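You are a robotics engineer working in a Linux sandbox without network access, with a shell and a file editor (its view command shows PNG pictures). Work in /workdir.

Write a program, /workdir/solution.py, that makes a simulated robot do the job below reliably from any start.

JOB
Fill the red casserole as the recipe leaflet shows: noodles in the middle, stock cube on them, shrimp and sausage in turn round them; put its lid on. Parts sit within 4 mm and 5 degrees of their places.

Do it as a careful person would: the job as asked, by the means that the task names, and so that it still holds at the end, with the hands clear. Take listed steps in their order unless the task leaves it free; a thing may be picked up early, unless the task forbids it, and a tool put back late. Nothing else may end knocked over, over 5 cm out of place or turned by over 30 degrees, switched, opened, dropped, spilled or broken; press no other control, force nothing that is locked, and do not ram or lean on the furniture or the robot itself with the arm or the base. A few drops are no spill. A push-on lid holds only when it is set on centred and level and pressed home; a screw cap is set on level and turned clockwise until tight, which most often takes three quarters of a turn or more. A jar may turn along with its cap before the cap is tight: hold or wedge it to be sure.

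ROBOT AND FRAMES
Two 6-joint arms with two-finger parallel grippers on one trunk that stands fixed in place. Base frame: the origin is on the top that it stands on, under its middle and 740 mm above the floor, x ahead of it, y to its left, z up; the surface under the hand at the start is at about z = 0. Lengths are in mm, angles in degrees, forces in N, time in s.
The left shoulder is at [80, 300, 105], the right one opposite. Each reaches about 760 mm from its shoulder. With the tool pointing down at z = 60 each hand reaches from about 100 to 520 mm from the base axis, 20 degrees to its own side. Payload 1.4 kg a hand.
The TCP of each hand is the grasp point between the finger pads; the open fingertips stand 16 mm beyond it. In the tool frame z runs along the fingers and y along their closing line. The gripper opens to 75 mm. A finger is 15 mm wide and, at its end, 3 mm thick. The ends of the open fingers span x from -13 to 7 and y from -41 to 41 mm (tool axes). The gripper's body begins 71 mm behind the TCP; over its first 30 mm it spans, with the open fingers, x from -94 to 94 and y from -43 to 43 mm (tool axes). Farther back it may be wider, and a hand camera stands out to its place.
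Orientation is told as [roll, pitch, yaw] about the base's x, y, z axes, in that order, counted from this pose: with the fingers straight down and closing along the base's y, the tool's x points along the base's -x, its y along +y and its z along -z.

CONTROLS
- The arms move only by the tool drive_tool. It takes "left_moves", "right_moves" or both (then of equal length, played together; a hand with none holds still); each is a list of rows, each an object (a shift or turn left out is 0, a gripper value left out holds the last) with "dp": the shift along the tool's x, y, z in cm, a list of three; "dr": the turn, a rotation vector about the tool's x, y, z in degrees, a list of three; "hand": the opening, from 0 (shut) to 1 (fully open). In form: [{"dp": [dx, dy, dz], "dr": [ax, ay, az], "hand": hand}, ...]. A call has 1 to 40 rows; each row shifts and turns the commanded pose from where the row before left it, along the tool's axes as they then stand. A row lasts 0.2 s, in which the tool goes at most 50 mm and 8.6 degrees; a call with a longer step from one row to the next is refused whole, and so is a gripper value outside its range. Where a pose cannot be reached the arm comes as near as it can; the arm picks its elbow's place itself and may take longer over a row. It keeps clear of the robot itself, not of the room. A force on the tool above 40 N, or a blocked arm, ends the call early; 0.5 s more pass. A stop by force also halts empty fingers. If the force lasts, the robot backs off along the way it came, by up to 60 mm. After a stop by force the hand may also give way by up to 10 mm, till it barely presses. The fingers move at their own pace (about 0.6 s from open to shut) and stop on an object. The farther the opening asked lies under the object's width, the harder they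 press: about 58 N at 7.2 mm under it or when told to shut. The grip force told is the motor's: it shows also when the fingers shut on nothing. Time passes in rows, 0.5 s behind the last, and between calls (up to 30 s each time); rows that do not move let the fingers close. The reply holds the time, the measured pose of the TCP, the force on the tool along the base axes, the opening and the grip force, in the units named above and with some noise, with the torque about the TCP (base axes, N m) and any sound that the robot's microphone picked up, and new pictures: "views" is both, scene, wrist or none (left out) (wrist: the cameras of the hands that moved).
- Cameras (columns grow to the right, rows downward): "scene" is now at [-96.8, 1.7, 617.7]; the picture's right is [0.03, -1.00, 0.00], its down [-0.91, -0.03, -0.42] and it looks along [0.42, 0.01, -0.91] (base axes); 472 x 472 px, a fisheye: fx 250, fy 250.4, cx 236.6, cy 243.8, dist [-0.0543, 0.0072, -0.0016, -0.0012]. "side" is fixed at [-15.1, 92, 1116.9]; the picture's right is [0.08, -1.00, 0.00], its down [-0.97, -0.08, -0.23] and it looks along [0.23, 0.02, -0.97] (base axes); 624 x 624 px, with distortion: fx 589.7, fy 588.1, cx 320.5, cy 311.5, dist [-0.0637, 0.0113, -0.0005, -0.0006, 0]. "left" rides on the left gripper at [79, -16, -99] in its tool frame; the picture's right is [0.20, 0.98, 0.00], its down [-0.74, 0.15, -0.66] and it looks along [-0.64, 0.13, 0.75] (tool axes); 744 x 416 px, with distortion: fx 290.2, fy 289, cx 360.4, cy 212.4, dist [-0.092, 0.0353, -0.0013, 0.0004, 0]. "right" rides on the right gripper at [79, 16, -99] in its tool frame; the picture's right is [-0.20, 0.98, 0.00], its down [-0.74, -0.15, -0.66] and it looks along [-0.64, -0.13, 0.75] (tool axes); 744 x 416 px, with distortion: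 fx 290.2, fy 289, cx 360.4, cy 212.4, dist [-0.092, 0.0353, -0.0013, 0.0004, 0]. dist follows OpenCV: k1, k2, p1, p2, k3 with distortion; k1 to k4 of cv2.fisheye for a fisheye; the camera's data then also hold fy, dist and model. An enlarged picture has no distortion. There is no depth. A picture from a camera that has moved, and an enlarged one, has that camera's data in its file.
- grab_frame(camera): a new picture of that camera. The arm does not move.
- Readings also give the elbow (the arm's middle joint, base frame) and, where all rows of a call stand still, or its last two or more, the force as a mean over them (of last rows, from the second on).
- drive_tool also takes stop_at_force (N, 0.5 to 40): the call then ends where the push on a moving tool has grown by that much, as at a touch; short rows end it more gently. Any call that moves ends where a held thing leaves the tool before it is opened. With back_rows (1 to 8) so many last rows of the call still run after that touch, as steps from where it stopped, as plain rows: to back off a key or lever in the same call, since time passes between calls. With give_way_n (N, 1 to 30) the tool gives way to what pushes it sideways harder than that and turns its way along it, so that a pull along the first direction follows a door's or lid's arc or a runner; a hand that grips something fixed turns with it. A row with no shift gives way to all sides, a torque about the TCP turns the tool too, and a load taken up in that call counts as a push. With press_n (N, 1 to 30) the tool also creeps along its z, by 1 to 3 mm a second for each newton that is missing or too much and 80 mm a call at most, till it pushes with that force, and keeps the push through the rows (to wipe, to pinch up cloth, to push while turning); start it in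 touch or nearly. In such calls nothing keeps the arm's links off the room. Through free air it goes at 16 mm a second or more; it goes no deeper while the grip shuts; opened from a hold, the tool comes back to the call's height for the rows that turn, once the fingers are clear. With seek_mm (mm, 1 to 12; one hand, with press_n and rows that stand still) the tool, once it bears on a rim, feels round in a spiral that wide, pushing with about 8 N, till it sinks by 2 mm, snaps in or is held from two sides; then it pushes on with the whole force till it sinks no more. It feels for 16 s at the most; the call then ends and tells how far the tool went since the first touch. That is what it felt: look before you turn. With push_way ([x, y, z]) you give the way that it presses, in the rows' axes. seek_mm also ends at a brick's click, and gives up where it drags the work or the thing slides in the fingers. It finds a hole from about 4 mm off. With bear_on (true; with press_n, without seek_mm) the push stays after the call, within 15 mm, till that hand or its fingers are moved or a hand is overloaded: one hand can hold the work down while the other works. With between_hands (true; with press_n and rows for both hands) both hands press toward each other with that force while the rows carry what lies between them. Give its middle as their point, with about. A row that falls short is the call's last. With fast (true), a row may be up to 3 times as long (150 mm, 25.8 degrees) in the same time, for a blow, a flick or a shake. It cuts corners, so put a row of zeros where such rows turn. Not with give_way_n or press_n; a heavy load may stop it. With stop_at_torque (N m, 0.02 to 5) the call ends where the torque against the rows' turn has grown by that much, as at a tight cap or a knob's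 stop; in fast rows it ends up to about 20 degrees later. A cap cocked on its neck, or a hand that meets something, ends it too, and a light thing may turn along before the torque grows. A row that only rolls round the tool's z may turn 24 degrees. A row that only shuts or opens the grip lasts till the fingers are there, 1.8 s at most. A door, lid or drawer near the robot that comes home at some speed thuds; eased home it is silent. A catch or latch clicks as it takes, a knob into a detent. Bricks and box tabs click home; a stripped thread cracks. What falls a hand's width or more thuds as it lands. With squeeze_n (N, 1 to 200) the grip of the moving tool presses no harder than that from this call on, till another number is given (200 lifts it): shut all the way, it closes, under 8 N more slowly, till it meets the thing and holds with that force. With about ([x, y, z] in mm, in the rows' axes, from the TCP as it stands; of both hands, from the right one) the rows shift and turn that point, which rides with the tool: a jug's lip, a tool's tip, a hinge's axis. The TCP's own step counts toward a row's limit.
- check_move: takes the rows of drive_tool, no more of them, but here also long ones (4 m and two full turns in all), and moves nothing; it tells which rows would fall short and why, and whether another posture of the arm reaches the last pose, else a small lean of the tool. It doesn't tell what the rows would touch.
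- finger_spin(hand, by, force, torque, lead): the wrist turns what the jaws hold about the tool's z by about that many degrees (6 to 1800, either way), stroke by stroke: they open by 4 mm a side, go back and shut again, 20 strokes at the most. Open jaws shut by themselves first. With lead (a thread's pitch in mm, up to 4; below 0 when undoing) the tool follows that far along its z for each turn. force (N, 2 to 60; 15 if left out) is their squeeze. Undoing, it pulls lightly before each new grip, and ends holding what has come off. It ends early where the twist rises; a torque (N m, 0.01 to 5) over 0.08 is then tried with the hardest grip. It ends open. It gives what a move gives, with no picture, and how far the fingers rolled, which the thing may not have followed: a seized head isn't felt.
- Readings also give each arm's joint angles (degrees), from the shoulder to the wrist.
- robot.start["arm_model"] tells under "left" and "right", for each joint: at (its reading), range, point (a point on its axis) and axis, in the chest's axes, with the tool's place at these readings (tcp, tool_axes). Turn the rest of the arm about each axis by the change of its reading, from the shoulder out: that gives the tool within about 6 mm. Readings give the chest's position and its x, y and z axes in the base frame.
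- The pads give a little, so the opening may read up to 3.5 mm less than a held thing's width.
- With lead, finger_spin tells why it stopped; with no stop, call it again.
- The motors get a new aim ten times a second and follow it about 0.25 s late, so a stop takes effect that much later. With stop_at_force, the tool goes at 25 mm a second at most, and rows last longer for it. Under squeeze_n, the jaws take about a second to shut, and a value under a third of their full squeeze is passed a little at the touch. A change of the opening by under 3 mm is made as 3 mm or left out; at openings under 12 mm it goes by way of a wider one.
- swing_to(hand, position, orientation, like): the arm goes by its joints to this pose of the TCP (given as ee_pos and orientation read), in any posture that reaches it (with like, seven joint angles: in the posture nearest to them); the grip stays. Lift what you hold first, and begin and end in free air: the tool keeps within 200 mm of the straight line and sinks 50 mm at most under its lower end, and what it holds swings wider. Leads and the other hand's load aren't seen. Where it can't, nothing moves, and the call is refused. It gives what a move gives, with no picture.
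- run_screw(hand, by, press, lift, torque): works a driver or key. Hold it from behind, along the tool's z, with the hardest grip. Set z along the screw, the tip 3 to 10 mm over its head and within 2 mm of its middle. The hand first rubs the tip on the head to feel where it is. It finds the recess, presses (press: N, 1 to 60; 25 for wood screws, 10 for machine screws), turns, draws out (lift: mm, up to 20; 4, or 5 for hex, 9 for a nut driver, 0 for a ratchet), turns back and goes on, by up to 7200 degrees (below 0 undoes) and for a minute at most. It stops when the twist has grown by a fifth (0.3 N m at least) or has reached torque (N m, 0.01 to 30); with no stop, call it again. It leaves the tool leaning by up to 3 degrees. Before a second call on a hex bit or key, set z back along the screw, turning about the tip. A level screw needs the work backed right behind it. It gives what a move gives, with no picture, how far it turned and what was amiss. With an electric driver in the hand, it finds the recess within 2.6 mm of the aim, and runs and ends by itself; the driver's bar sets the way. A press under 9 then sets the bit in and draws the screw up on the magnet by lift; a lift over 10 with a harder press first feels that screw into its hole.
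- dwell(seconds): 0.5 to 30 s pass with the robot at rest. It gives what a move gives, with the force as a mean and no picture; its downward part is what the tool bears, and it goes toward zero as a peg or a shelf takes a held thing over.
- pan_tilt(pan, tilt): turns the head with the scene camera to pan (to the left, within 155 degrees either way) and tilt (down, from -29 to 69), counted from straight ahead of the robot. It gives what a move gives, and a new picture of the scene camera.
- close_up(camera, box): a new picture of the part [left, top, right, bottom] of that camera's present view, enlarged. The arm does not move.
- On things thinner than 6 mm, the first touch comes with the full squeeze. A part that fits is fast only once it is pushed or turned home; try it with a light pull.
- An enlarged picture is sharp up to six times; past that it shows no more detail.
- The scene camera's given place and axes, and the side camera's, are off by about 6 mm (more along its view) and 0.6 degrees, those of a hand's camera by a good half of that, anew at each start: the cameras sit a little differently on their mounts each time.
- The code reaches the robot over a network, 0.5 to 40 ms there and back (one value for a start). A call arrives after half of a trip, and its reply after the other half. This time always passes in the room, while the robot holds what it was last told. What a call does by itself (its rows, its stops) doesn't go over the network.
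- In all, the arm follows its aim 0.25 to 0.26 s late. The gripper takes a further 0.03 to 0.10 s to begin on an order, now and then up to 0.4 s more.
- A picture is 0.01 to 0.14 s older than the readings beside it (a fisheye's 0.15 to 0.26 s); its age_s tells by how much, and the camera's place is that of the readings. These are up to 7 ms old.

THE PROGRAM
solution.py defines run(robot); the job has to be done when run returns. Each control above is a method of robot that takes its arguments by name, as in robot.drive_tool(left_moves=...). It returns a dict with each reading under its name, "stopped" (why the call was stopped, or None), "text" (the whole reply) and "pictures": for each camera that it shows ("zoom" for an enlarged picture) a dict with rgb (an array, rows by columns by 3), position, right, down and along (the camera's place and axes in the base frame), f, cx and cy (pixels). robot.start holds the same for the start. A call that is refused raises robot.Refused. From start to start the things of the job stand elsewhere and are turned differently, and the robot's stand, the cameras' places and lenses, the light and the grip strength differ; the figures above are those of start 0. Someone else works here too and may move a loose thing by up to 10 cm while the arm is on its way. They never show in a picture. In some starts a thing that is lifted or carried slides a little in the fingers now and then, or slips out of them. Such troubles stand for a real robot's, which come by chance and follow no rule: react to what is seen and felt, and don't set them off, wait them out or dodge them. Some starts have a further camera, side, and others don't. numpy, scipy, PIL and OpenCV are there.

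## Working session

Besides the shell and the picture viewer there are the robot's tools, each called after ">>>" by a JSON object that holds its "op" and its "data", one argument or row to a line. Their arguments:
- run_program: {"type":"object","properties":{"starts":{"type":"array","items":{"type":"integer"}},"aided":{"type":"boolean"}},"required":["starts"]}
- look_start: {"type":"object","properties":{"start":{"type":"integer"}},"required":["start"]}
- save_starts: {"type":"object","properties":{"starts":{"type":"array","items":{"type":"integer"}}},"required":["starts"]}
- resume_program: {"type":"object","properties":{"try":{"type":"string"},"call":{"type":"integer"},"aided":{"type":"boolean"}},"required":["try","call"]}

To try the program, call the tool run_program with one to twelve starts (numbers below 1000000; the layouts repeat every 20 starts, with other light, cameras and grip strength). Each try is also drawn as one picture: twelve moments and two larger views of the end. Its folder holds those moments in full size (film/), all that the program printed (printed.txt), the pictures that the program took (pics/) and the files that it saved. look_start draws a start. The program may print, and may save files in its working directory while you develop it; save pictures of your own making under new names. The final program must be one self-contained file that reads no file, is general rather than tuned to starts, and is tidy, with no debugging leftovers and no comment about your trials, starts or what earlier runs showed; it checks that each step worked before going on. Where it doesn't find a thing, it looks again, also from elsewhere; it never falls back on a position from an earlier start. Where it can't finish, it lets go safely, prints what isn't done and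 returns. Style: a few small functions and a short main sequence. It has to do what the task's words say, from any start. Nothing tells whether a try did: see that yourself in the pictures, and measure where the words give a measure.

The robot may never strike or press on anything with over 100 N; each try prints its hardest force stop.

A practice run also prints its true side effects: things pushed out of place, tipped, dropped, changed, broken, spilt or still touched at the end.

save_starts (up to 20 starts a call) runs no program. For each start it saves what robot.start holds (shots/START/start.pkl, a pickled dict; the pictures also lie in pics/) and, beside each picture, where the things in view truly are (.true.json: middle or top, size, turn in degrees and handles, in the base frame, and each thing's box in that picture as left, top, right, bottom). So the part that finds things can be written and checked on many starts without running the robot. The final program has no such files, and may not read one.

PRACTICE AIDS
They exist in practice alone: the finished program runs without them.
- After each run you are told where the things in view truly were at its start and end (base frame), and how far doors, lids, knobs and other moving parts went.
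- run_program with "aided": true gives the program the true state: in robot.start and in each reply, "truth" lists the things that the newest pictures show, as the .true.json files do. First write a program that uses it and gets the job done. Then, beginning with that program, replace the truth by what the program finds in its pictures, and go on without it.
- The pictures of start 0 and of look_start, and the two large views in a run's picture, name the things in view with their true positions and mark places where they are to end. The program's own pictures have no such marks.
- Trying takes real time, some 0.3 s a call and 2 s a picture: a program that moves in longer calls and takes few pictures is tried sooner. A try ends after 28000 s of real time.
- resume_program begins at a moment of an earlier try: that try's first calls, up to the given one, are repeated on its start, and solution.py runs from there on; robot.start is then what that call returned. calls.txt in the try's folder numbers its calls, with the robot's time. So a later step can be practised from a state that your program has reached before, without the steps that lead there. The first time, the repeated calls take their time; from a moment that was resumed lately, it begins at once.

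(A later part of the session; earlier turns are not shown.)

```bash
cd /workdir; cat src/f_*.py
```

```text
# ---------------------------------------------------------------- planning

TRAVEL_Z = 125.0
HOVER = 28.0
TAKING_GAP, LEAVING_GAP, PUSHING_GAP = 5.5, 3.5, 4.5     # between a finger and the thing
TOUCHING = 70     # the cost of a grasp at which the hand has no room left
STAND = [Solid(shift(), (45, 45, 700), 45)] + [
    Solid(shift(60, y, z), half, rounding) for y in (300, -300)
    for z, half, rounding in ((0, (42, 112, 52), 12), (25, (55, 55, 25), 55), (95, (74, 74, 42), 74),
                              (175, (60, 60, 45), 60))]


def hand_points(arm, opening):
    """Points on the gripper in the tool's axes, and the room that each is given for what is not known exactly."""
    points = list(grid((-94, -60, -26, 7), (-43, 0, 43), (-66, -100))) + [(40, 0, -95)]
    points += list(apply(arm.mount, grid((-11, 11), (-11, 11), (0, -22))))
    points += list(np.vstack([circle(32, z, 8) for z in (-135, -180)]) - [44, 0, 0])
    for side, rise in product((1, -1), (*range(0, 43, 3), 50, 58, 66, 74)):
        outer = opening / 2 + np.interp(rise, (0, 28, 75), (3, 5.5, 23))
        back = np.interp(rise, (0, 53, 71), (-6, -52, -94))
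        points += [(x, side * outer, 16 - rise) for x in np.linspace(back, 7, 1 if rise % 2 else 3)]
    points = np.array(points)
    return points, np.interp(-points[:, 2], (0, 55, 66), (0, 1, 6))


def casserole_distance(pot, points):
    local = apply(inv(pot), points)
    z = np.minimum(local[..., 2], RIM_Z)
    radius = norm(local[..., :2], axis=-1)
    beside = np.maximum(np.interp(z, (FLOOR_Z, RIM_Z), (101, 106.5)) - radius, radius - 113)
    return np.where(local[..., 2] > RIM_Z, np.hypot(np.maximum(beside, 0), local[..., 2] - z), beside)


def room_to(solids, poses, hand, margin):
    points = apply(poses, hand)
    room = np.full(points.shape[:-2], 20.)
    for solid in solids:
        near = (solid.distance(poses[..., :3, 3]) < 230) & (points[..., 2].min(-1) < solid.corners()[:, 2].max() + 20)
        if near.any():
            room[near] = np.minimum(room[near], (solid.distance(points[near]) - margin).min(-1))
    return room


def clearance(arm, scene, poses, opening, without=None):
    """The least room round the hand at each pose. The robot's body is known roughly, so lack of room counts less."""
    hand, margin = hand_points(arm, opening)
    points = apply(poses, hand)
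    as_read = np.nan_to_num(forward(arm.origin, inverse(arm.shoulder, poses) - arm.flaws[2]))
    to_body = room_to(STAND, as_read, hand, 0)
    solids = scene.fixtures() + [thing.solid for thing in scene.things if thing is not without]
    wrist = apply(poses, [[-44, 0, -166]])[..., 0, :2] - arm.shoulder[:2, 3]
    return np.min([(np.minimum(casserole_distance(scene.pot, points), points[..., 2] + 4) - margin).min(-1),
                   room_to(solids, poses, hand, margin), np.maximum(to_body, (to_body + 16) / 3),
                   norm(wrist, axis=-1) - 105], axis=0)


def raised(poses, height):
    """The poses drawn back upward within the plane of the fingers."""
    closing = poses[..., :3, 1]
    way = [0, 0, 1] - closing * closing[..., 2:]
    return shift(*np.moveaxis(way / way[..., 2:] * np.asarray(height)[..., None], -1, 0)) @ poses


def within_reach(arm, poses):
    """Tips the tool outward about its grasp point wherever the arm cannot hold it as asked."""
    poses = poses.copy()
    for _ in range(25):
        short = arm.spare(inverse(arm.shoulder, poses)) < 0
        if not short.any():
            break
        x, y, z = poses[short][:, :3, 3].T
        pivot = shift(x, y, z) @ turn('z', np.degrees(np.arctan2(y - arm.origin[1, 3], x - arm.origin[0, 3])))
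        poses[short] = pivot @ turn('y', -2) @ inv(pivot) @ poses[short]
    return poses


def way_up(arm, poses, heights):
    """The poses at some heights above the given ones, giving the shoulders more room the higher they are."""
    poses = np.array([raised(poses, height) for height in heights])
    x, y, z = np.moveaxis(poses[..., :3, 3], -1, 0)
    x, y = x - 60, y - np.copysign(300, y)
    stretch = np.maximum(np.interp(z, (52, 105), (80, 175)) / np.hypot(x, y) - 1, 0)
    return within_reach(arm, shift(x * stretch, y * stretch) @ poses)


def column(arm, pose, top=TRAVEL_Z):
    """The joint angles on the way up from a pose."""
    return inverse(arm.shoulder, way_up(arm, pose, np.linspace(0, max(top - pose[2, 3], 0), 9)))


def travel(arm, scene, goal, step=40):
    """Goes over everything to the given joint angles, drawn in or stretched out where the way is not free."""
    def drawn_in(joints):
        return np.r_[joints[0], -10, 85, np.clip(joints[1:4].sum() - 75, 40, 84), joints[4:]]

    def stretched(joints):
        return inverse(arm.shoulder, within_reach(arm, shift(x=[60]) @ forward(arm.shoulder, joints)))[0]

    def route(corners):
        path = np.vstack([np.linspace(a, b, 8)[1:] for a, b in zip(corners, corners[1:])])
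        poses = forward(arm.shoulder, path)
        poses[:, 2, 3] = np.maximum(poses[:, 2, 3], min(TRAVEL_Z, poses[-1, 2, 3], arm.pose[2, 3]))
        poses = within_reach(arm, poses)
        path = inverse(arm.shoulder, poses)
        room = clearance(arm, scene, poses[:-1], arm.opening).min() if arm.spare(path).min() > -3 else -99
        return min(room, 15), path

    start = arm.joints
    ways = ([], [drawn_in(start)], [drawn_in(goal)], [drawn_in(start), drawn_in(goal)],
            [stretched(start), stretched(goal)])
    room, path = max((route([start, *way, goal]) for way in ways), key=lambda option: option[0])
    if room < 0:
        raise Trouble(f'the {arm.name} arm has no free way')
    arm.follow(path, step)


def rise(arm, top=TRAVEL_Z):
    for _ in range(3):
        try:
            if arm.pose[2, 3] < top - 8:
                arm.follow(column(arm, arm.pose, top)[1:], 14)
            return
        except Hindered:
            arm.back_away()


def park(arm, scene):
    if np.abs(arm.joints - arm.parked).max() > 9:
        rise(arm)
        travel(arm, scene, arm.parked)


@dataclass(eq=False)
class Grasp:
    pose: np.ndarray     # of the tool in the thing's axes
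    width: float
    cost: float = 0
    least: float = 0     # the opening below which the fingers hold it badly or not at all


@cache
def grasps(kind, rough=False):
    """Ways to hold a thing: the fingers close across it and are tipped about the closing line."""
    options = []
    yaws = kind.grip_yaws + kind.rough_yaws * rough
    leans = (0, -8, 8) if kind is SAUSAGE else (0,)
    for yaw, tilt, lean in product(yaws, (0, -12, 12, -20, 20, -28, 28, -34, -41, -47), leans):
        points = apply(turn('z', -yaw), np.vstack(kind.pieces))
        low, high = points[:, 1].min(), points[:, 1].max()
        width = min(high - low, 75 - 2 * TAKING_GAP)
        middle = (points[points[:, 1] < low + .7].mean(0) + points[points[:, 1] > high - .7].mean(0)) / 2
        hand = turn('x', lean) @ turn('y', 180 + tilt) @ shift(x=4 * np.sin(np.radians(tilt)))
        foot = apply(hand, grid((-6, 7), (-width / 2 - 4, width / 2 + 4), (16,)))[:, 2].min()
        back = (kind.tip_gap - kind.half[2] - foot) / hand[2, 2]
        pose = turn('z', yaw) @ shift(.7 * middle[0], (low + high) / 2) @ hand @ shift(z=back)
        cost = (tilt / 20) ** 2 + abs(lean) * .7 + abs((yaw + 45) % 90 - 45) / 5
        if yaw in kind.grip_yaws:
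            options.append(Grasp(pose, width, cost, width - 5.5))
        else:
            options.append(Grasp(pose, width, cost + 8, 2 * min(kind.half[:2]) - 7))
    return options


def setbacks(arm, scene, tools):
    """Further costs for tool poses near those at which a hand has failed."""
    costs = 0
    for other, failed in scene.failures:
        near = norm((tools - failed)[..., :3, 3], axis=-1) < 25
        parallel = (tools[..., :3, :3] * failed[:3, :3]).sum((-2, -1)) > 2.85
        costs = costs + near * (3 + (other is arm) * (8 + 25 * parallel))
    return costs


def grasp_costs(arm, scene, frames, options, gap, thing):
    """How awkward each grasp is at each of the thing's frames, with the fingers `gap` off its sides."""
    poses = frames[:, None] @ np.array([grasp.pose for grasp in options])
    level_up_to = 60 if thing and thing.kind is KNOB else HOVER / 2
    spare = np.minimum(*(arm.spare(inverse(arm.shoulder, raised(poses, height))) for height in (0, level_up_to)))
    costs = np.full(spare.shape, np.inf)
    for width in {round(grasp.width) for grasp in options}:
        live = (spare > 1) & (poses[..., 2, 2] < -.46) & [round(grasp.width) == width for grasp in options]
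        if live.any():
            ladder = way_up(arm, poses[live], (0, HOVER, 60, 95))
            room = clearance(arm, scene, ladder, width + 2 * gap, thing)
            free = (arm.spare(inverse(arm.shoulder, ladder)).min(0) >= 0) & (room[1:].min(0) > 0) & (room[0] > -9)
            costs[live] = np.where(free, 40 * np.exp(-room.min(0) / 2.5) + 6 * np.exp(-spare[live] / 4), np.inf)
    return costs + (slant(poses @ DOWN) / 40) ** 2 + setbacks(arm, scene, poses)


def has_room(arm, scene, frame, grasp, gap, thing=None):
    """Whether the fingers fit round a thing; less room will do where other tries have failed."""
    cost = grasp_costs(arm, scene, frame[None], [grasp], gap, thing).min()
    return cost < TOUCHING + 2 * setbacks(arm, scene, frame @ grasp.pose)


def overhead(arm, scene, point, wide=None):
    """The cost of the posture that shows a point most nearly from above, and that posture.

    A wide view is taken from a given distance; only a near one may have the point toward the picture's edge.
    """
    distances, bearings = ((wide,), (25,)) if wide else ((230, 260, 300), (25, 15, 8))
    oblique, spin, distance, bearing = grid(range(-30, 50, 5), range(-90, 91, 30), distances, bearings).T
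    swing = np.degrees(np.arctan2(point[1] - arm.origin[1, 3], point[0] - arm.origin[0, 3]))
    sight = shift(*point) @ turn('z', swing) @ turn('y', 180 - oblique) @ turn('z', spin) @ shift(z=-distance)
    poses = sight @ turn('y', bearing) @ turn('x', 7 * arm.side) @ shift(*-arm.lens[:3, 3])
    joints = inverse(arm.shoulder, poses)
    good = (arm.spare(joints) > 2) & (poses[:, 2, 3] > TRAVEL_Z - 15)
    good[good] = clearance(arm, scene, poses[good], 75) > 12
    costs = np.where(good, np.abs(oblique) + distance / 20 + np.abs(spin) / 15 - bearing / 2 + 12, np.inf)
    return costs.min(), joints[costs.argmin()]


@dataclass(eq=False)
class Move:
    cost: float
    thing: Thing
    arm: Arm
    frame: np.ndarray    # the thing's pose, turned as the grasp takes it
    grasp: Grasp
    goal: np.ndarray     # where that frame is to be set down

    @property
    def tool(self):
        return self.frame @ self.grasp.pose

    @property
    def opening(self):
        return self.grasp.width + 2 * TAKING_GAP

    @cached_property
    def allowed(self):
        return self.arm.allowed(column(self.arm, self.tool)[::-1], self.opening)


@dataclass(eq=False)
class Load:
    thing: Thing
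    hold: np.ndarray     # its pose in the tool's axes
    width: float
    origin: np.ndarray   # where it was taken from


def possible_moves(arm, scene, thing, goals, onward=0, rough=False):
    """The least awkward ways for an arm to take a thing to one of some goals, each of which has a further cost."""
    options, frames = grasps(thing.kind, rough), scene.frames(thing)
    taking = grasp_costs(arm, scene, frames, options, TAKING_GAP, thing) + [grasp.cost for grasp in options]
    order = taking.min(0).argsort()[:np.clip(np.isfinite(taking.min(0)).sum(), 1, 60)]
    options, taking = [options[number] for number in order], taking[:, order]
    leaving = grasp_costs(arm, scene, goals, options, LEAVING_GAP, thing) + np.reshape(onward, (-1, 1))
    costs = taking + leaving.min(0) + overhead(arm, scene, thing.middle)[0] / 8 + 10 * (1 - thing.quality)
    return [Move(costs[way, number], thing, arm, frames[way], options[number], goals[leaving[:, number].argmin()])
            for way, number in zip(*np.unravel_index(costs.argsort(None)[:90], costs.shape))
            if costs[way, number] < np.inf]


def free_spots(scene, thing, count=6):
    """Roomy and little used places on the board or the table, within easy reach, as poses of their ground."""
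    points = grid(range(150, 460, 15), np.arange(-130, 330, 15) + scene.board[1, 3], (10,))
    solids = STAND + scene.walls + [other.solid for other in scene.things if other is not thing]
    solids += [Solid(pose, (radius, radius, 99), radius) for pose, radius in ((scene.pot, 140), (scene.lid, 120))]
    room = np.min([solid.distance(points) for solid in solids], axis=0) - max(thing.kind.half)
    off_edge = np.abs(scene.beyond_board(points)) - max(thing.kind.half)
    worth = np.minimum(room, 35) + 3 * np.minimum(off_edge - 8, 0) - norm(points[:, :2] - [290, -20], axis=1) / 12
    worth -= 20 * sum(norm(points - stop[:3, 3], axis=1) < 40 for stop in scene.stops) ** 2
    spots = []
    for _ in range(count):
        best = points[np.where(room > 8, worth, worth - 999).argmax()]
        spots.append(shift(*best[:2], scene.ground(best, thing.kind)))
        worth = worth - 999 * (norm(points - best, axis=1) < 60)
    return np.array(spots)


def resting(kind, spots, tipped=0, gap=0):
    """Twelve poses for each spot, in which a thing is tipped about its y and is a gap above the ground."""
    lowest = apply(turn('y', tipped), np.vstack(kind.pieces))[:, 2].min() if tipped else -kind.half[2]
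    return np.vstack(spots[:, None] @ turn('z', np.arange(0, 360, 30)) @ shift(z=gap - lowest) @ turn('y', tipped))


def effort(arms, scene, thing, kind, frames, goals):
    """The least cost of taking a thing, as a given kind, from each of some poses to one of the goals."""
    return np.min([(grasp_costs(arm, scene, frames, grasps(kind), TAKING_GAP, thing)
                    + grasp_costs(arm, scene, goals, grasps(kind), LEAVING_GAP, thing).min(0)).min(1)
                   for arm in arms], axis=0)


def detours(arms, movers, scene, thing, goals):
    """Moves to a free spot from which the thing is easier to take on; there a fallen one is set right if it can be."""
    kind, spots = thing.kind, free_spots(scene, thing)
    stops = resting(kind, spots)
    onward = effort(arms, scene, thing, kind.family, resting(kind.family, spots), goals)
    onward = onward.reshape(len(spots), -1, 12 // np.gcd(12, kind.family.turns))
    costs = 15 + np.broadcast_to(onward.min((1, 2) if kind.upright else 1, keepdims=True), onward.shape).ravel()
    if kind.upright:
        righted = np.vstack([resting(kind, spots, *way) for way in kind.righting])
        costs = np.r_[costs, costs + 10, costs + 40 + effort(arms, scene, thing, kind, stops, righted)]
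        stops = np.vstack([righted, stops])
    return [move for arm in movers for move in possible_moves(arm, scene, thing, stops, costs, rough=True)]


def choose_move(arms, movers, scene, things, goals):
    """The best move of one of the things by one of the movers: straight to a goal if that is easy, else a detour."""
    def best(limit):
        return next((move for move in sorted(moves, key=lambda move: move.cost)
                     if move.cost < limit and move.allowed), None)

    moves = [move for thing, arm in product(things, movers) if not thing.kind.upright
             for move in possible_moves(arm, scene, thing, goals)]
    if not best(45) and things[0].kind is not KNOB:
        moves += [move for thing in things for move in detours(arms, movers, scene, thing, goals)]
    if not best(np.inf):
        raise Trouble(f'the {things[0].kind.name} is out of reach')
    return best(np.inf)
```

```bash
cd /workdir; cat src/g_*.py
```

```text
# ---------------------------------------------------------------- the survey by the head's camera

PLAN = np.stack(np.meshgrid(np.arange(-100, 900, 2.), np.arange(-750, 850, 2.), 0, indexing='ij'), -1)[:, :, 0]
BOARD = (150, 100, 4.5)
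CASSEROLE = lathe((108, 0), (115, RIM_Z))


def from_above(view, image, z):
    return np.nan_to_num(view.sample(image, PLAN + [0, 0, z]))


def paleness(view):
    """0 on the wooden table, 1 on what is white, grey or black."""
    blue = view.logs @ np.float32([0, -1, 1])
    table = view.sample(blue, PLAN[20:140:4, 200:600:4])
    return np.clip((blue - np.nanpercentile(table, 30)) / .1 - .4, 0, 1)


def locate(*looks, yaws=(0,)):
    """The pose at which some plan views best show their patterns of 1 and -1."""
    offsets = np.arange(-190, 191, 2)
    local = grid(offsets, offsets, [0]).reshape(len(offsets), -1, 3)
    options = []
    for yaw in yaws:
        scores = 1
        for plan, pattern in looks:
            template = np.float32(pattern(apply(turn('z', -yaw), local)))
            template /= np.where(template > 0, (template > 0).sum(), (template < 0).sum())
            scores *= cv2.filter2D(plan, -1, template, borderType=cv2.BORDER_CONSTANT).clip(0)
        _, score, _, (column, row) = cv2.minMaxLoc(scores)
        options.append((score, shift(*PLAN[row, column]) @ turn('z', yaw)))
    return max(options, key=lambda option: option[0])[1]


def ring(radius, width):
    def pattern(points):
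        inward = radius - norm(points, axis=-1)
        return 1. * (np.abs(inward) < width / 2) - ((inward > width) & (inward < width + 20))
    return pattern


def dot(points):
    radius = norm(points, axis=-1)
    return 1. * (radius < 13) - ((radius > 24) & (radius < 50))


def slab(points):
    distance = Solid(shift(), BOARD[:2] + (99,)).distance(points)
    return 1. * ((distance < 0) & (distance > -25)) - ((distance > 0) & (distance < 14))


def find_casserole(look):
    """The casserole's pose from its red rim and its handles."""
    wide = look()
    pot = locate((from_above(wide, np.clip(wide.warmth / .2, 0, 1), RIM_Z), ring(RIM_RADIUS, 6)))
    view = look(apply(pot, circle(160, RIM_Z)))
    spins = turn('z', np.arange(-180, 0, 2))
    darkness = np.nanmean(view.sample(handle_image(view), apply(pot @ spins, handle_marks()[0])), axis=1)
    pot, marks = fit_casserole(view, pot @ spins[np.nanargmax(darkness)], 10, [10, 10, 6, .4, .4, 4])
    if marks.shape[1] < 60:
        raise Trouble('the casserole is not in sight')
    return pot


def table_end(pale, columns, beyond):
    """The first x beyond a given one at which the bare table gives way to something pale in many columns."""
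    x = PLAN[:, 0, 0]
    rise = cv2.filter2D(pale, -1, np.repeat([[-1.], [1.]], 7, axis=0)).clip(0)[:, columns].mean(1) * (x > beyond)
    first = np.argmax(rise > .6 * rise.max())
    return x[first + rise[first:first + 8].argmax()]


def find_leaflets(view, pot, board):
    """The leaning leaflets and the wall that shows between them, and the wall's x."""
    pale, x, y = from_above(view, paleness(view), 0), PLAN[:, 0, 0], PLAN[0, :, 1]
    foot = table_end(pale, np.abs(y - pot[1, 3]) < 200, pot[0, 3] + 60)
    paper = (pale > .5) & (from_above(view, np.abs(view.warmth) < .05, 0) > .5)
    gap = (paper[(x > foot + 8) & (x < foot + 24)].mean(0) < .4) & (np.abs(y - board[1, 3]) < 190)
    gap = cv2.morphologyEx(np.uint8(gap), cv2.MORPH_OPEN, np.ones((25, 1))).ravel() > 0
    if not gap.any():
        return [leaning(foot, -900, 900)], foot
    wall = table_end(pale, np.abs(y - np.median(y[gap])) < 40, foot + 60)
    return [leaning(foot, y[gap].max(), 900), leaning(foot, -900, y[gap].min()),
            Solid(shift(wall + 50), (50, 900, 400))], wall


def leaning(foot, right, left):
    return Solid(shift(foot, (right + left) / 2) @ turn('y', 27.5) @ shift(60, 0, 153), (60, (left - right) / 2, 153))


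class Scene:
    """Where everything is. Heights count from what the casserole stands on."""

    def __init__(self, robot):
        self.robot = robot
        self.head = camera_pose(robot.pan_tilt(pan=0, tilt=55)['pictures']['scene'])
        self.correction, self.things = np.eye(4), []
        self.failures = []       # the arms and tool poses with which something could not be taken or set down
        self.stops = []          # the poses in which things were set down on their way
        self.vantage = None      # the arm that last looked into the casserole, from how far, and its correction
        seen = find_casserole(self.look)
        self.correction = shift(z=-seen[2, 3])
        self.pot = levelled(self.correction @ seen)
        self.walls, self.depth = find_leaflets(self.find_board_and_lid(), self.pot, self.board)
        unsurveyed = self.board[1, 3] - 500, self.lid[1, 3] + 350
        self.walls += [Solid(shift(500, y), (370, 200, height)) for y, height in zip(unsurveyed, (170, 100))]

    def look(self, points=None):
        picture = close_up(self.robot, 'scene', self.correction @ self.head, points)
        return View(picture, self.correction @ camera_pose(picture))

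    def find_board_and_lid(self):
        """Notes where they are, and gives the view in which they were found."""
        view = self.look(grid((60, 680), self.pot[1, 3] + [-480, 480], (0,)))
        pale, dark = paleness(view), np.clip(-view.contrast([1, 0, 0]) / .6 - .3, 0, 1)
        self.board = locate((from_above(view, pale * (dark < .15), 9), slab), yaws=range(-12, 13, 2))
        self.lid = locate((from_above(view, np.maximum(pale, np.minimum(2 * dark, 1)), 12), ring(LID_RADIUS - 5, 9)),
                          (from_above(view, dark, KNOB_Z), dot))
        return view

    def inside(self, point):
        return norm(point[:2] - self.pot[:2, 3]) < RIM_RADIUS

    def contents(self):
        return [thing for thing in self.things if self.inside(thing.middle)]

    def astray(self, thing):
        """How far a thing is from the nearest place for its kind, as a share of what the job allows."""
        places = dict(RECIPE).get(thing.kind.family, [])
        return min((misfit(thing, self.pot @ place) for place in places), default=np.inf)

    def ground(self, point, kind):
        """The height of what a thing at this point stands on."""
        if kind is KNOB:
            return KNOB_Z - KNOB.half[2] + SEAT_Z * (norm(point[:2] - self.pot[:2, 3]) < 2 * RIM_RADIUS - 30)
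        if self.inside(point):
            below = [thing.solid.distance([[*point[:2], thing.middle[2]]]) < 3
                     for thing in self.contents() if thing.kind is NOODLES and kind is not NOODLES]
            return FLOOR_Z + 2 * NOODLES.half[2] * any(below)
        return BOARD[2] * np.less(self.beyond_board(point), (0, .7 * min(kind.half[:2]))).sum()

    def beyond_board(self, points):
        return Solid(self.board, BOARD[:2] + (999,)).distance(np.atleast_2d(points)).squeeze()

    def may_tip(self, thing):
        """Whether a thing lies across the board's edge."""
        return -7 < self.beyond_board(thing.middle) < max(thing.kind.half) + 5

    def frames(self, thing):
        """The poses that a thing may be taken to have.

        The top of a fallen thing points as it was last set down, or else away from the board that it fell off.
        """
        frames = thing.pose @ alike(thing.kind)
        if not thing.kind.upright:
            return frames
        local = apply(inv(self.board), [thing.middle])[0, :2]
        inner = np.subtract(BOARD[:2], 15)
        ways = [stop[:3, 0] for stop in self.stops if norm(stop[:2, 3] - thing.middle[:2]) < 25]
        top = ways[-1] if ways else self.board[:3, :2] @ (local - np.clip(local, -inner, inner))
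        return frames[[(frames[:, :3, 0] @ top).argmax()]] if top.any() else frames

    def unhidden(self, view, thing):
        """The view without the parts in which other things or the casserole's wall may hide a thing."""
        blocks = [shape for other in self.things for shape in other.shapes(1.5)
                  if other is not thing and other.middle[2] + other.kind.half[2] > thing.middle[2]]
        if not self.inside(thing.middle):
            blocks.append(apply(self.pot, CASSEROLE))
        elif not self.inside(view.pose[:3, 3]) and thing.middle[2] < RIM_Z:
            view.clear &= view.silhouette([apply(self.pot, circle(RIM_RADIUS - 5, RIM_Z))])
        view.clear &= ~view.silhouette(blocks)
        return view

    def fixtures(self):
        """What the hand keeps clear of, besides the loose things and the casserole's wall."""
        handles = [Solid(self.pot @ shift(0, y, HANDLE_Z), (37, 21, 8), 10) for y in (131, -131)]
        return self.walls + handles + [Solid(self.board, BOARD[:2] + (5,)),
                                       Solid(self.lid, (LID_RADIUS, LID_RADIUS, 32), LID_RADIUS)]

    def new_things(self, view, known):
        """The things on the table that a view shows whole, besides those known."""
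        hidden = [wall.corners() for wall in self.walls] + [apply(self.pot, CASSEROLE)]
        hidden += [shape for thing in known for shape in thing.shapes(2)]
        found = find_things(view, view.clear & ~view.silhouette(hidden), self.ground)
        return [thing for thing in found if view.shows(np.vstack(thing.shapes(8))).all()]

    def scan(self, y, known):
        """Adds the things on a strip of the table to those known."""
        for near in (60, (self.depth - 20) / 2):
            view = self.look(grid((near, near + (self.depth + 20) / 2), (y - 190, y + 190), (15,)))
            known = known + self.new_things(view, known)
        return known

    def follow_casserole(self):
        """Notes where the casserole is now; tells whether it has been moved."""
        pot = levelled(find_casserole(self.look))
        pot = min(pot @ turn('z', [0, 180]), key=lambda pose: difference(pose, self.pot)[1]) @ shift(z=-pot[2, 3])
        if np.less(difference(pot, self.pot), (3, 2)).all():
            return False
        for thing in self.contents():
            thing.pose = pot @ inv(self.pot) @ thing.pose
        self.pot = pot
        return True

    def recall(self, seen):
        """The thing that the head sees: a known one, with what the hands have learnt of it, or else a new one."""
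        for thing in self.things:
            if thing.sighting and thing.sighting.kind.family is seen.kind.family:
                mistaken = thing.kind.family is not seen.kind.family
                if norm((thing.sighting.middle - seen.middle)[:2]) < (15 if mistaken else 2.5):
                    return thing
        return replace(seen, sighting=seen)

    def survey(self):
        """Finds the things on the table anew, and keeps those that only the hands have seen."""
        contents = self.contents()
        self.follow_casserole()
        self.find_board_and_lid()
        seen = []
        for y in self.board[1, 3] + np.array([-45, 250, 530, -200]):
            seen = self.scan(y, seen)
            found = [*map(self.recall, seen), *contents]
            families = [thing.kind.family for thing in found]
            if all(families.count(kind) >= len(places) for kind, places in RECIPE):
                break
        self.things = found + [thing for thing in self.things
                               if not thing.sighting and thing.quality > .5 and not beside(thing, found)]

    def take_in(self, view):
        """Adds what a hand's view shows on the table, and puts right what the head has mistaken."""
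        for seen in self.new_things(view, []):
            thing = beside(seen, self.things)
            if not thing and seen.quality > .5:
                self.things.append(seen)
            elif thing and thing.kind.family is not seen.kind.family and seen.quality > min(thing.quality + .1, .8):
                thing.kind, thing.pose, thing.quality = seen.kind, seen.pose, seen.quality


def beside(thing, others):
    """The one of the others that is about where a thing is, if any."""
    near = [other for other in others if other.solid.distance([[*thing.middle[:2], other.middle[2]]]) < 4]
    return min(near, key=lambda other: norm(other.middle - thing.middle), default=None)
```

```bash
cd /workdir; cat src/h_*.py
```

```text
# ---------------------------------------------------------------- looking with the hands

def around(point, radius):
    return point + grid((-radius, radius), (-radius, radius), (-radius / 3, radius / 3))


def look_down(arm, scene, point, radius, wide=None):
    cost, joints = overhead(arm, scene, point, wide)
    if cost == np.inf:
        raise Trouble(f'the {arm.name} hand has no view from above')
    rise(arm)
    if arm.opening < 70:
        arm.grip(75)
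    travel(arm, scene, joints)
    return arm.look(around(point, radius))


def best_placed(arms, scene, point):
    """The arm with the best view of a point from high above; the other one is parked."""
    chosen = min(arms, key=lambda arm: overhead(arm, scene, point, 330)[0])
    for arm in arms:
        if arm is not chosen:
            park(arm, scene)
    return chosen


def casserole_in(view, scene):
    """The casserole's pose in a hand's view, which has to be about where it is believed to be."""
    pot, marks = fit_casserole(view, scene.pot, 12, [5, 5, 2, .3, .3, 1.5])
    print('  ring', untwist(inv(scene.pot) @ pot).round(1), marks.shape[1])  # DEBUG
    if marks.shape[1] < 20 or np.greater(difference(pot, scene.pot), (6, 3)).any():
        raise Trouble('the casserole is not where it was')
    return pot


def refit(view, thing, reach):
    """Corrects the pose of a thing that lies level; tells whether it is there."""
    pose, quality = fit_thing([view], thing.kind, thing.pose, [4, 4, .4, .3, .3, 8], reach)
    if quality > .5:
        thing.pose, thing.quality = pose, quality
    return quality > .5


def others_inside(view, scene, known):
    """The things in the casserole that a view shows well enough, besides those known."""
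    free = view.silhouette([apply(scene.pot, circle(RIM_RADIUS - 6, RIM_Z))]) & view.clear
    for thing in known:
        free &= ~view.silhouette(thing.shapes(2)) | ((view.warmth > 0) & (thing.kind is NOODLES))
    return [thing for thing in find_things(view, free, scene.ground)
            if view.shows(np.vstack(thing.shapes())).mean() > .4]


def inspect(arms, scene, unsure=False):
    """Looks into the casserole, from a second height if need be, and measures each thing in it."""
    middle, expected = scene.pot[:3, 3], scene.contents()
    trusted = [thing for thing in expected if not unsure or scene.astray(thing) < 5]
    arm = best_placed(arms, scene, middle)
    for distance in (330, 290):
        view = look_down(arm, scene, middle, 125, distance)
        correction = scene.pot @ inv(casserole_in(view, scene))
        view.pose = correction @ view.pose
        found = [thing for thing in trusted if refit(view, thing, 7)]
        if len(found) < len(expected) or unsure:
            found += others_inside(view, scene, found)
        if len(found) >= len(expected):
            break
    scene.things = [thing for thing in scene.things if thing not in expected] + found
    scene.vantage = arm, distance, correction
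    for thing in found:
        view = arm.look(around(thing.middle, max(thing.kind.half) + 8))
        view.pose = correction @ view.pose
        refit(scene.unhidden(view, thing), thing, 4)
        out = (thing.middle - middle)[:2]
        thing.pose = shift(*out / norm(out) * thing.kind.sheen * (norm(out) > 65)) @ thing.pose
    print('  insp', *[f'{t.kind.name[:2]}{t.quality:.1f}{TRUE(t.kind, t.pose)}' for t in found if t.quality < .6 or t is found[-1]])  # DEBUG


def search(arms, scene, kind):
    """Looks with the hands for things that the head does not see: all round the casserole and over the board."""
    spots = [*apply(scene.pot, circle(165, 15, 6)), *apply(scene.board, grid((0, -120, 150, 280), (0, -120), (15,)))]
    doubtful = [thing.middle for thing in scene.things if thing.sighting and thing.quality < .7]
    for spot in doubtful + spots:
        arm = best_placed(arms, scene, spot)
        if overhead(arm, scene, spot, 330)[0] < np.inf:
            scene.take_in(look_down(arm, scene, spot, 130, 330))
        found = [thing for thing in scene.things if thing.kind.family is kind and not scene.inside(thing.middle)]
        if found:
            park(arm, scene)
            return found
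    raise Trouble(f'no {kind.name} is to be seen')


def confirm(scene, thing, quality):
    """Gives up on a thing that does not fit what a hand sees."""
    if quality < .4:
        name = thing.kind.name
        if not scene.inside(thing.middle):
            thing.kind, thing.quality = OTHER, .3
        raise Trouble(f'the {name} is not where it was')


def size_up(arm, scene, thing):
    """Looks down on a thing, and corrects its pose and those of its neighbours."""
    view = look_down(arm, scene, thing.middle, max(thing.kind.half) + 40)
    family, before = thing.kind.family, thing.middle
    neighbours = [other for other in scene.things
                  if other is not thing and norm(other.middle - before) < 100 and not scene.inside(other.middle)]
    scene.take_in(view)
    if thing.kind.family is not family:
        raise Trouble(f'what looked like a {family.name} is something else')
    starts = [(thing.kind, thing.pose)] + guesses(view, family, before, 16, scene.ground)
    kind, pose, quality = recognise([view], starts)
    print('  size', kind.name, (pose[:3, 3] - before).round(1), round(quality, 2))  # DEBUG
    confirm(scene, thing, quality)
    thing.kind, thing.pose, thing.quality = kind, pose, quality
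    for other in neighbours:
        guess = shift(*(thing.middle - before)[:2]) @ other.pose
        pose, quality = fit_thing([view], other.kind, guess, [6, 6, .5, .2, .2, 10], 9)
        if quality > .5:
            other.pose = pose
    return view


# ---------------------------------------------------------------- handling

def hover(arm, scene, tool, opening):
    """Brings the hand, opened as far as given, to just above a tool pose."""
    path = column(arm, raised(tool, HOVER))
    rise(arm)
    travel(arm, scene, path[-1])
    arm.grip(opening)
    arm.follow(path[-2::-1], 14)
    with suppress(Hindered, Blocked):
        arm.settle(raised(tool, HOVER), 2)


def descend(arm, scene, tool, slack, pause=3):
    """Goes down to a tool pose, taking aim anew on the way; it has to end within a slack sideways and upward."""
    with suppress(Hindered, Blocked):
        for height, within in ((HOVER / 2, 3), (pause, 2 if pause < 5 else 1)):
            if arm.pose[2, 3] > tool[2, 3] + height + 4:
                arm.line(raised(tool, height + 2))
            arm.settle(raised(tool, height), within)
        arm.settle(tool, 1)
    lack = shortfall(tool, arm.pose)
    if norm(lack[:3]) > 3: print('  LACK', lack.round(1), arm.upthrust)  # DEBUG
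    if np.greater((norm(lack[:2]), abs(lack[2])), slack).any():
        scene.failures.append((arm, tool))
        raise Trouble(f'the {arm.name} hand does not get down')


def align(top, near, thing):
    """Shifts a view from above, and a thing seen in it, to agree with a near view, which tells the hand's own error."""
    miss = fit_thing([near], thing.kind, thing.pose, [8, 8, 8, .2, .2, 3], 11)[0][:3, 3] - thing.middle
    sight = thing.middle - near.pose[:3, 3]
    across = np.cross(sight, thing.middle - top.pose[:3, 3])
    across, upward = (way / norm(way) for way in (across, np.cross(sight, across)))
    slip = shift(*across * np.clip(across @ miss, -10, 10) + upward * np.clip(upward @ miss, -3, 3))
    top.pose, thing.pose = slip @ top.pose, slip @ thing.pose


def measure(scene, thing, top, near):
    """Corrects the kind and pose of a thing by a view from above and one from near by."""
    views = [scene.unhidden(view, thing) for view in (top, near)]
    align(*views, thing)
    others = [guess for guess in guesses(top, thing.kind.family, thing.middle, 5, scene.ground)
              if guess[0] is not thing.kind and thing.quality < .9]
    kind, pose, quality = recognise(views, [(thing.kind, thing.pose)] + others, .08 if scene.may_tip(thing) else .22)
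    print('  meas', kind.name[:3], bool(kind.upright) * 'L', 'tilt', slant(pose).round(), 'q', round(quality, 2), TRUE(kind, pose))  # DEBUG
    confirm(scene, thing, quality)
    thing.kind, thing.pose = kind, pose


def reach_for(arms, scene, move, goals):
    """Brings the hand over a thing, measures it from two sides and plans anew until the plan holds."""
    arm, thing = move.arm, move.thing
    top = size_up(arm, scene, thing)
    for _ in range(4):
        move, planned = choose_move(arms, [arm], scene, [thing], goals), thing.kind
        if not has_room(arm, scene, move.frame, move.grasp, TAKING_GAP, thing):
            break
        hover(arm, scene, move.tool, move.opening)
        measure(scene, thing, top, arm.look(around(thing.middle, max(planned.half) + 16)))
        frame = nearest_alike(thing.kind, thing.pose, move.frame)
        print('  hover', untwist(inv(move.frame) @ frame).round(1), 'cost', round(move.cost), 'tool', slant(move.tool @ DOWN).round())  # DEBUG
        if planned.turns > 4 and slant(frame) < 5:
            frame = shift(*(frame - move.frame)[:3, 3]) @ move.frame
        as_planned = thing.kind is planned and np.less(difference(frame, move.frame), (8, 8)).all()
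        if as_planned and has_room(arm, scene, frame, move.grasp, TAKING_GAP, thing):
            return replace(move, frame=frame)
    raise Trouble(f'the fingers have no room beside the {thing.kind.name}')


def take(scene, move):
    """Grips the thing below the hand and checks the grip."""
    arm, thing, grasp = move.arm, move.thing, move.grasp
    descend(arm, scene, move.tool, (4, thing.kind.half[2] / 2 + 1))
    NOTE('take', arm=arm.name, kind=thing.kind.name, tool=arm.pose, plan=move.tool, frame=move.frame, pot=scene.pot); before = TRUE(thing.kind, move.frame)  # DEBUG
    arm.grip(0, squeeze_n=thing.kind.squeeze)
    print('  grip', round(arm.opening, 1), 'of', round(grasp.width, 1), 'left', untwist(inv(move.tool) @ arm.pose).round(1), before, TRUE(thing.kind, move.frame))  # DEBUG
    if not grasp.least < arm.opening < grasp.width + 3:
        arm.grip(move.opening)
        raise Trouble(f'the fingers missed the {thing.kind.name}')
    hold = inv(arm.pose) @ move.frame
    hold[1, 3] = inv(grasp.pose)[1, 3]
    arm.load = Load(thing, hold, arm.opening, move.frame)
    scene.things = [other for other in scene.things if other is not thing]


def check_load(arm, view):
    """Notes whether the load has slid in the fingers; a small change is put down to the picture."""
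    load = arm.load
    if arm.opening < load.width - 9:
        raise Trouble(f'the {load.thing.kind.name} has slipped out')
    pose, quality = fit_thing([view], load.thing.kind, arm.pose @ load.hold, [4, 4, 3, 5, 5, 5], 9)
    print('  held', untwist(inv(load.hold) @ inv(arm.pose) @ pose).round(1), round(quality, 2), round(arm.opening, 1), TRUE(load.thing.kind, arm.pose @ load.hold))  # DEBUG
    if quality > .7 and np.greater(difference(pose, arm.pose @ load.hold), (8, 14)).any():
        print('  SLID')  # DEBUG
        load.hold = inv(arm.pose) @ pose


def set_down(arm, scene, goal, error):
    """Carries the load to a pose, allowing for the error with which the arm meets it, and lets go of it there."""
    load, kind = arm.load, arm.load.thing.kind
    top, aim = TRAVEL_Z + 40 * (kind is KNOB), about(goal, error)
    rise(arm, top)
    travel(arm, scene, column(arm, aim @ inv(load.hold), top)[-1], 25)
    view = arm.look()
    check_load(arm, view)
    if scene.inside(goal[:3, 3]):
        casserole_in(view, scene)
    tool = aim @ inv(load.hold)
    if not has_room(arm, scene, goal, Grasp(inv(load.hold), load.width), 0):
        scene.failures.append((arm, tool))
        raise Trouble(f'the {kind.name} sits too badly in the fingers')
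    arm.follow(column(arm, raised(tool, HOVER * .6), top)[-2::-1], 12)
    descend(arm, scene, tool, *(((6, 12), 11) if kind is KNOB else ((6, 5.5), 3)))
    NOTE('down', arm=arm.name, kind=kind.name, tool=arm.pose, plan=tool, frame=goal, pot=scene.pot); text = untwist(inv(aim) @ arm.pose @ load.hold).round(1), 'error', untwist(error)[[0, 1, 5]].round(1), TRUE(kind, goal)  # DEBUG
    let_go(arm)
    print('  down', *text, TRUE(kind, goal))  # DEBUG
    if scene.inside(goal[:3, 3]):
        scene.things.append(Thing(kind, goal))
    else:
        scene.stops.append(goal)


def let_go(arm):
    arm.load = None
    with suppress(Hindered):
        arm.grip(min(arm.opening + 2 * LEAVING_GAP + 1, 75))
    with suppress(Hindered):
        arm.edge(raised(arm.pose, HOVER / 2), 5)
    rise(arm)


def put_aside(arm, scene):
    """Sets the load down on a free spot, or else where it was taken from."""
    load = arm.load
    goals = np.array([load.origin])
    if load.thing.kind is not KNOB:
        goals = np.vstack([resting(load.thing.kind, free_spots(scene, load.thing)), goals])
    costs = grasp_costs(arm, scene, goals, [Grasp(inv(load.hold), load.width)], LEAVING_GAP, None)
    tool = shift(z=1) @ (goals[costs.argmin()] if costs.min() < TOUCHING else load.origin) @ inv(load.hold)
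    top = TRAVEL_Z + 40 * (load.thing.kind is KNOB)
    path = column(arm, tool, top)
    rise(arm, top)
    travel(arm, scene, path[-1], 25)
    arm.follow(path[-2::-1], 10)
    let_go(arm)
    scene.stops.append(tool @ load.hold)


def clear_away(arms, scene):
    """Frees the hands, whatever they were doing, and parks them."""
    for arm, _ in product(arms, range(3)):
        try:
            if arm.load and arm.opening > 8:
                put_aside(arm, scene)
            arm.load = None
            park(arm, scene)
        except Trouble as trouble:
            print('While clearing away:', trouble)
            with suppress(Trouble):
                arm.back_away()


def carry(scene, move, known):
    """Does a move. A thing in the casserole is known better than the arm meets it, so it moves by what it lacks."""
    take(scene, move)
    known, error = nearest_alike(move.thing.kind, known, move.frame), np.eye(4)
    if scene.inside(known[:3, 3]) and np.less(difference(known, move.frame), (8, 9)).all():
        error = shift(*(move.frame - known)[:2, 3]) @ turn('z', heading(move.frame @ inv(known)))
    set_down(move.arm, scene, move.goal, error)


def transfer(arms, scene, things, goals):
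    """Takes one of the things to one of the goals, or nearer to that. The arms are parked at first."""
    move = None
    try:
        move = choose_move(arms, arms, scene, things, goals)
        print(' move', move.thing.kind.name, move.thing.middle.round(), move.arm.name, round(move.cost), '->', move.goal[:3, 3].round(), slant(move.goal).round())  # DEBUG
        known = move.thing.pose
        move = reach_for(arms, scene, move, goals)
        carry(scene, move, known)
        return move
    except Trouble:
        if move:
            scene.failures.append((move.arm, move.tool))
        else:     # what is known of the table may be wrong, so it is all looked at anew
            scene.things = scene.contents()
        raise


def pushes(thing, place):
    """Ways to push a noodle block toward a place: the gain, the frame where it is met, the length, the block's move."""
    pose = nearest_alike(NOODLES, thing.pose, place)
    for yaw, along in [*product((90, -90), (0, -18, 18, -32, 32)), *product((0, 180), (0, -12, 12))]:
        face = turn('z', yaw)
        offset = inv(place @ face) @ pose @ face
        lever = along - np.clip(along, -7, 7)
        effect = -np.array([750, np.degrees(lever)]) / (750 + lever ** 2)     # mm and degrees for each mm pushed
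        error, yields = np.array([offset[1, 3], heading(offset)]) / TOLERANCE, effect / TOLERANCE
        length = -error @ yields / (yields @ yields)
        if length > 1:
            touch = shift(*(pose @ face @ shift(along, NOODLES.half[yaw % 180 == 0]) - place)[:3, 3]) @ place @ face
            moved = about(pose, shift(*touch[:3, 1] * effect[0] * length) @ turn('z', effect[1] * length))
            yield -length * error @ yields - abs(along) / 500, touch, length, moved


def push_home(arms, scene):
    """Pushes a noodle block with the shut fingers where that helps most."""
    places = scene.pot @ dict(RECIPE)[NOODLES]
    options = [(*push, thing) for thing in scene.contents() if thing.kind is NOODLES
               for push in pushes(thing, min(places, key=lambda place: misfit(thing, place)))]
    for gain, touch, length, moved, thing in sorted(options, key=lambda option: -option[0]):
        frames = touch @ shift(y=FINGER_BACK + PUSHING_GAP) @ alike(BLADE)
        costs = np.array([grasp_costs(arm, scene, frames, grasps(BLADE), 0, None) for arm in arms])
        if costs.min() < TOUCHING:
            which, way, tilt = np.unravel_index(costs.argmin(), costs.shape)
            arm, start, inward = arms[which], frames[way] @ grasps(BLADE)[tilt].pose, -touch[:3, 1]
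            lack = 0
            if thing.pushed and thing.pushed[0] @ inward > .9:
                lack = np.clip((thing.pushed[1] - thing.middle) @ inward, 0, 2.5)
            length += lack
            print(' push', round(lack, 1), arm.name, (inv(thing.pose) @ touch)[:2, 3].round(), round(length, 1), round(gain, 2), costs.min().round(), TRUE(NOODLES, moved))  # DEBUG
            hover(arm, scene, start, 0)
            descend(arm, scene, start, (4, 5))
            if length > 5:
                arm.line(shift(*inward * (PUSHING_GAP + length - 5)) @ start, 4)
            arm.nudge(start[:3, 3] + inward * (PUSHING_GAP + length), inward)
            thing.pose, thing.pushed = moved, (inward, moved[:3, 3] + lack * inward)
            arm.edge(shift(*-inward * 4) @ arm.pose, 3)
            arm.edge(raised(arm.pose, HOVER / 2), 5)
            rise(arm)
            print('  pushed', TRUE(NOODLES, moved))  # DEBUG
            return
    raise Trouble('the fingers have no room beside the noodles')
```

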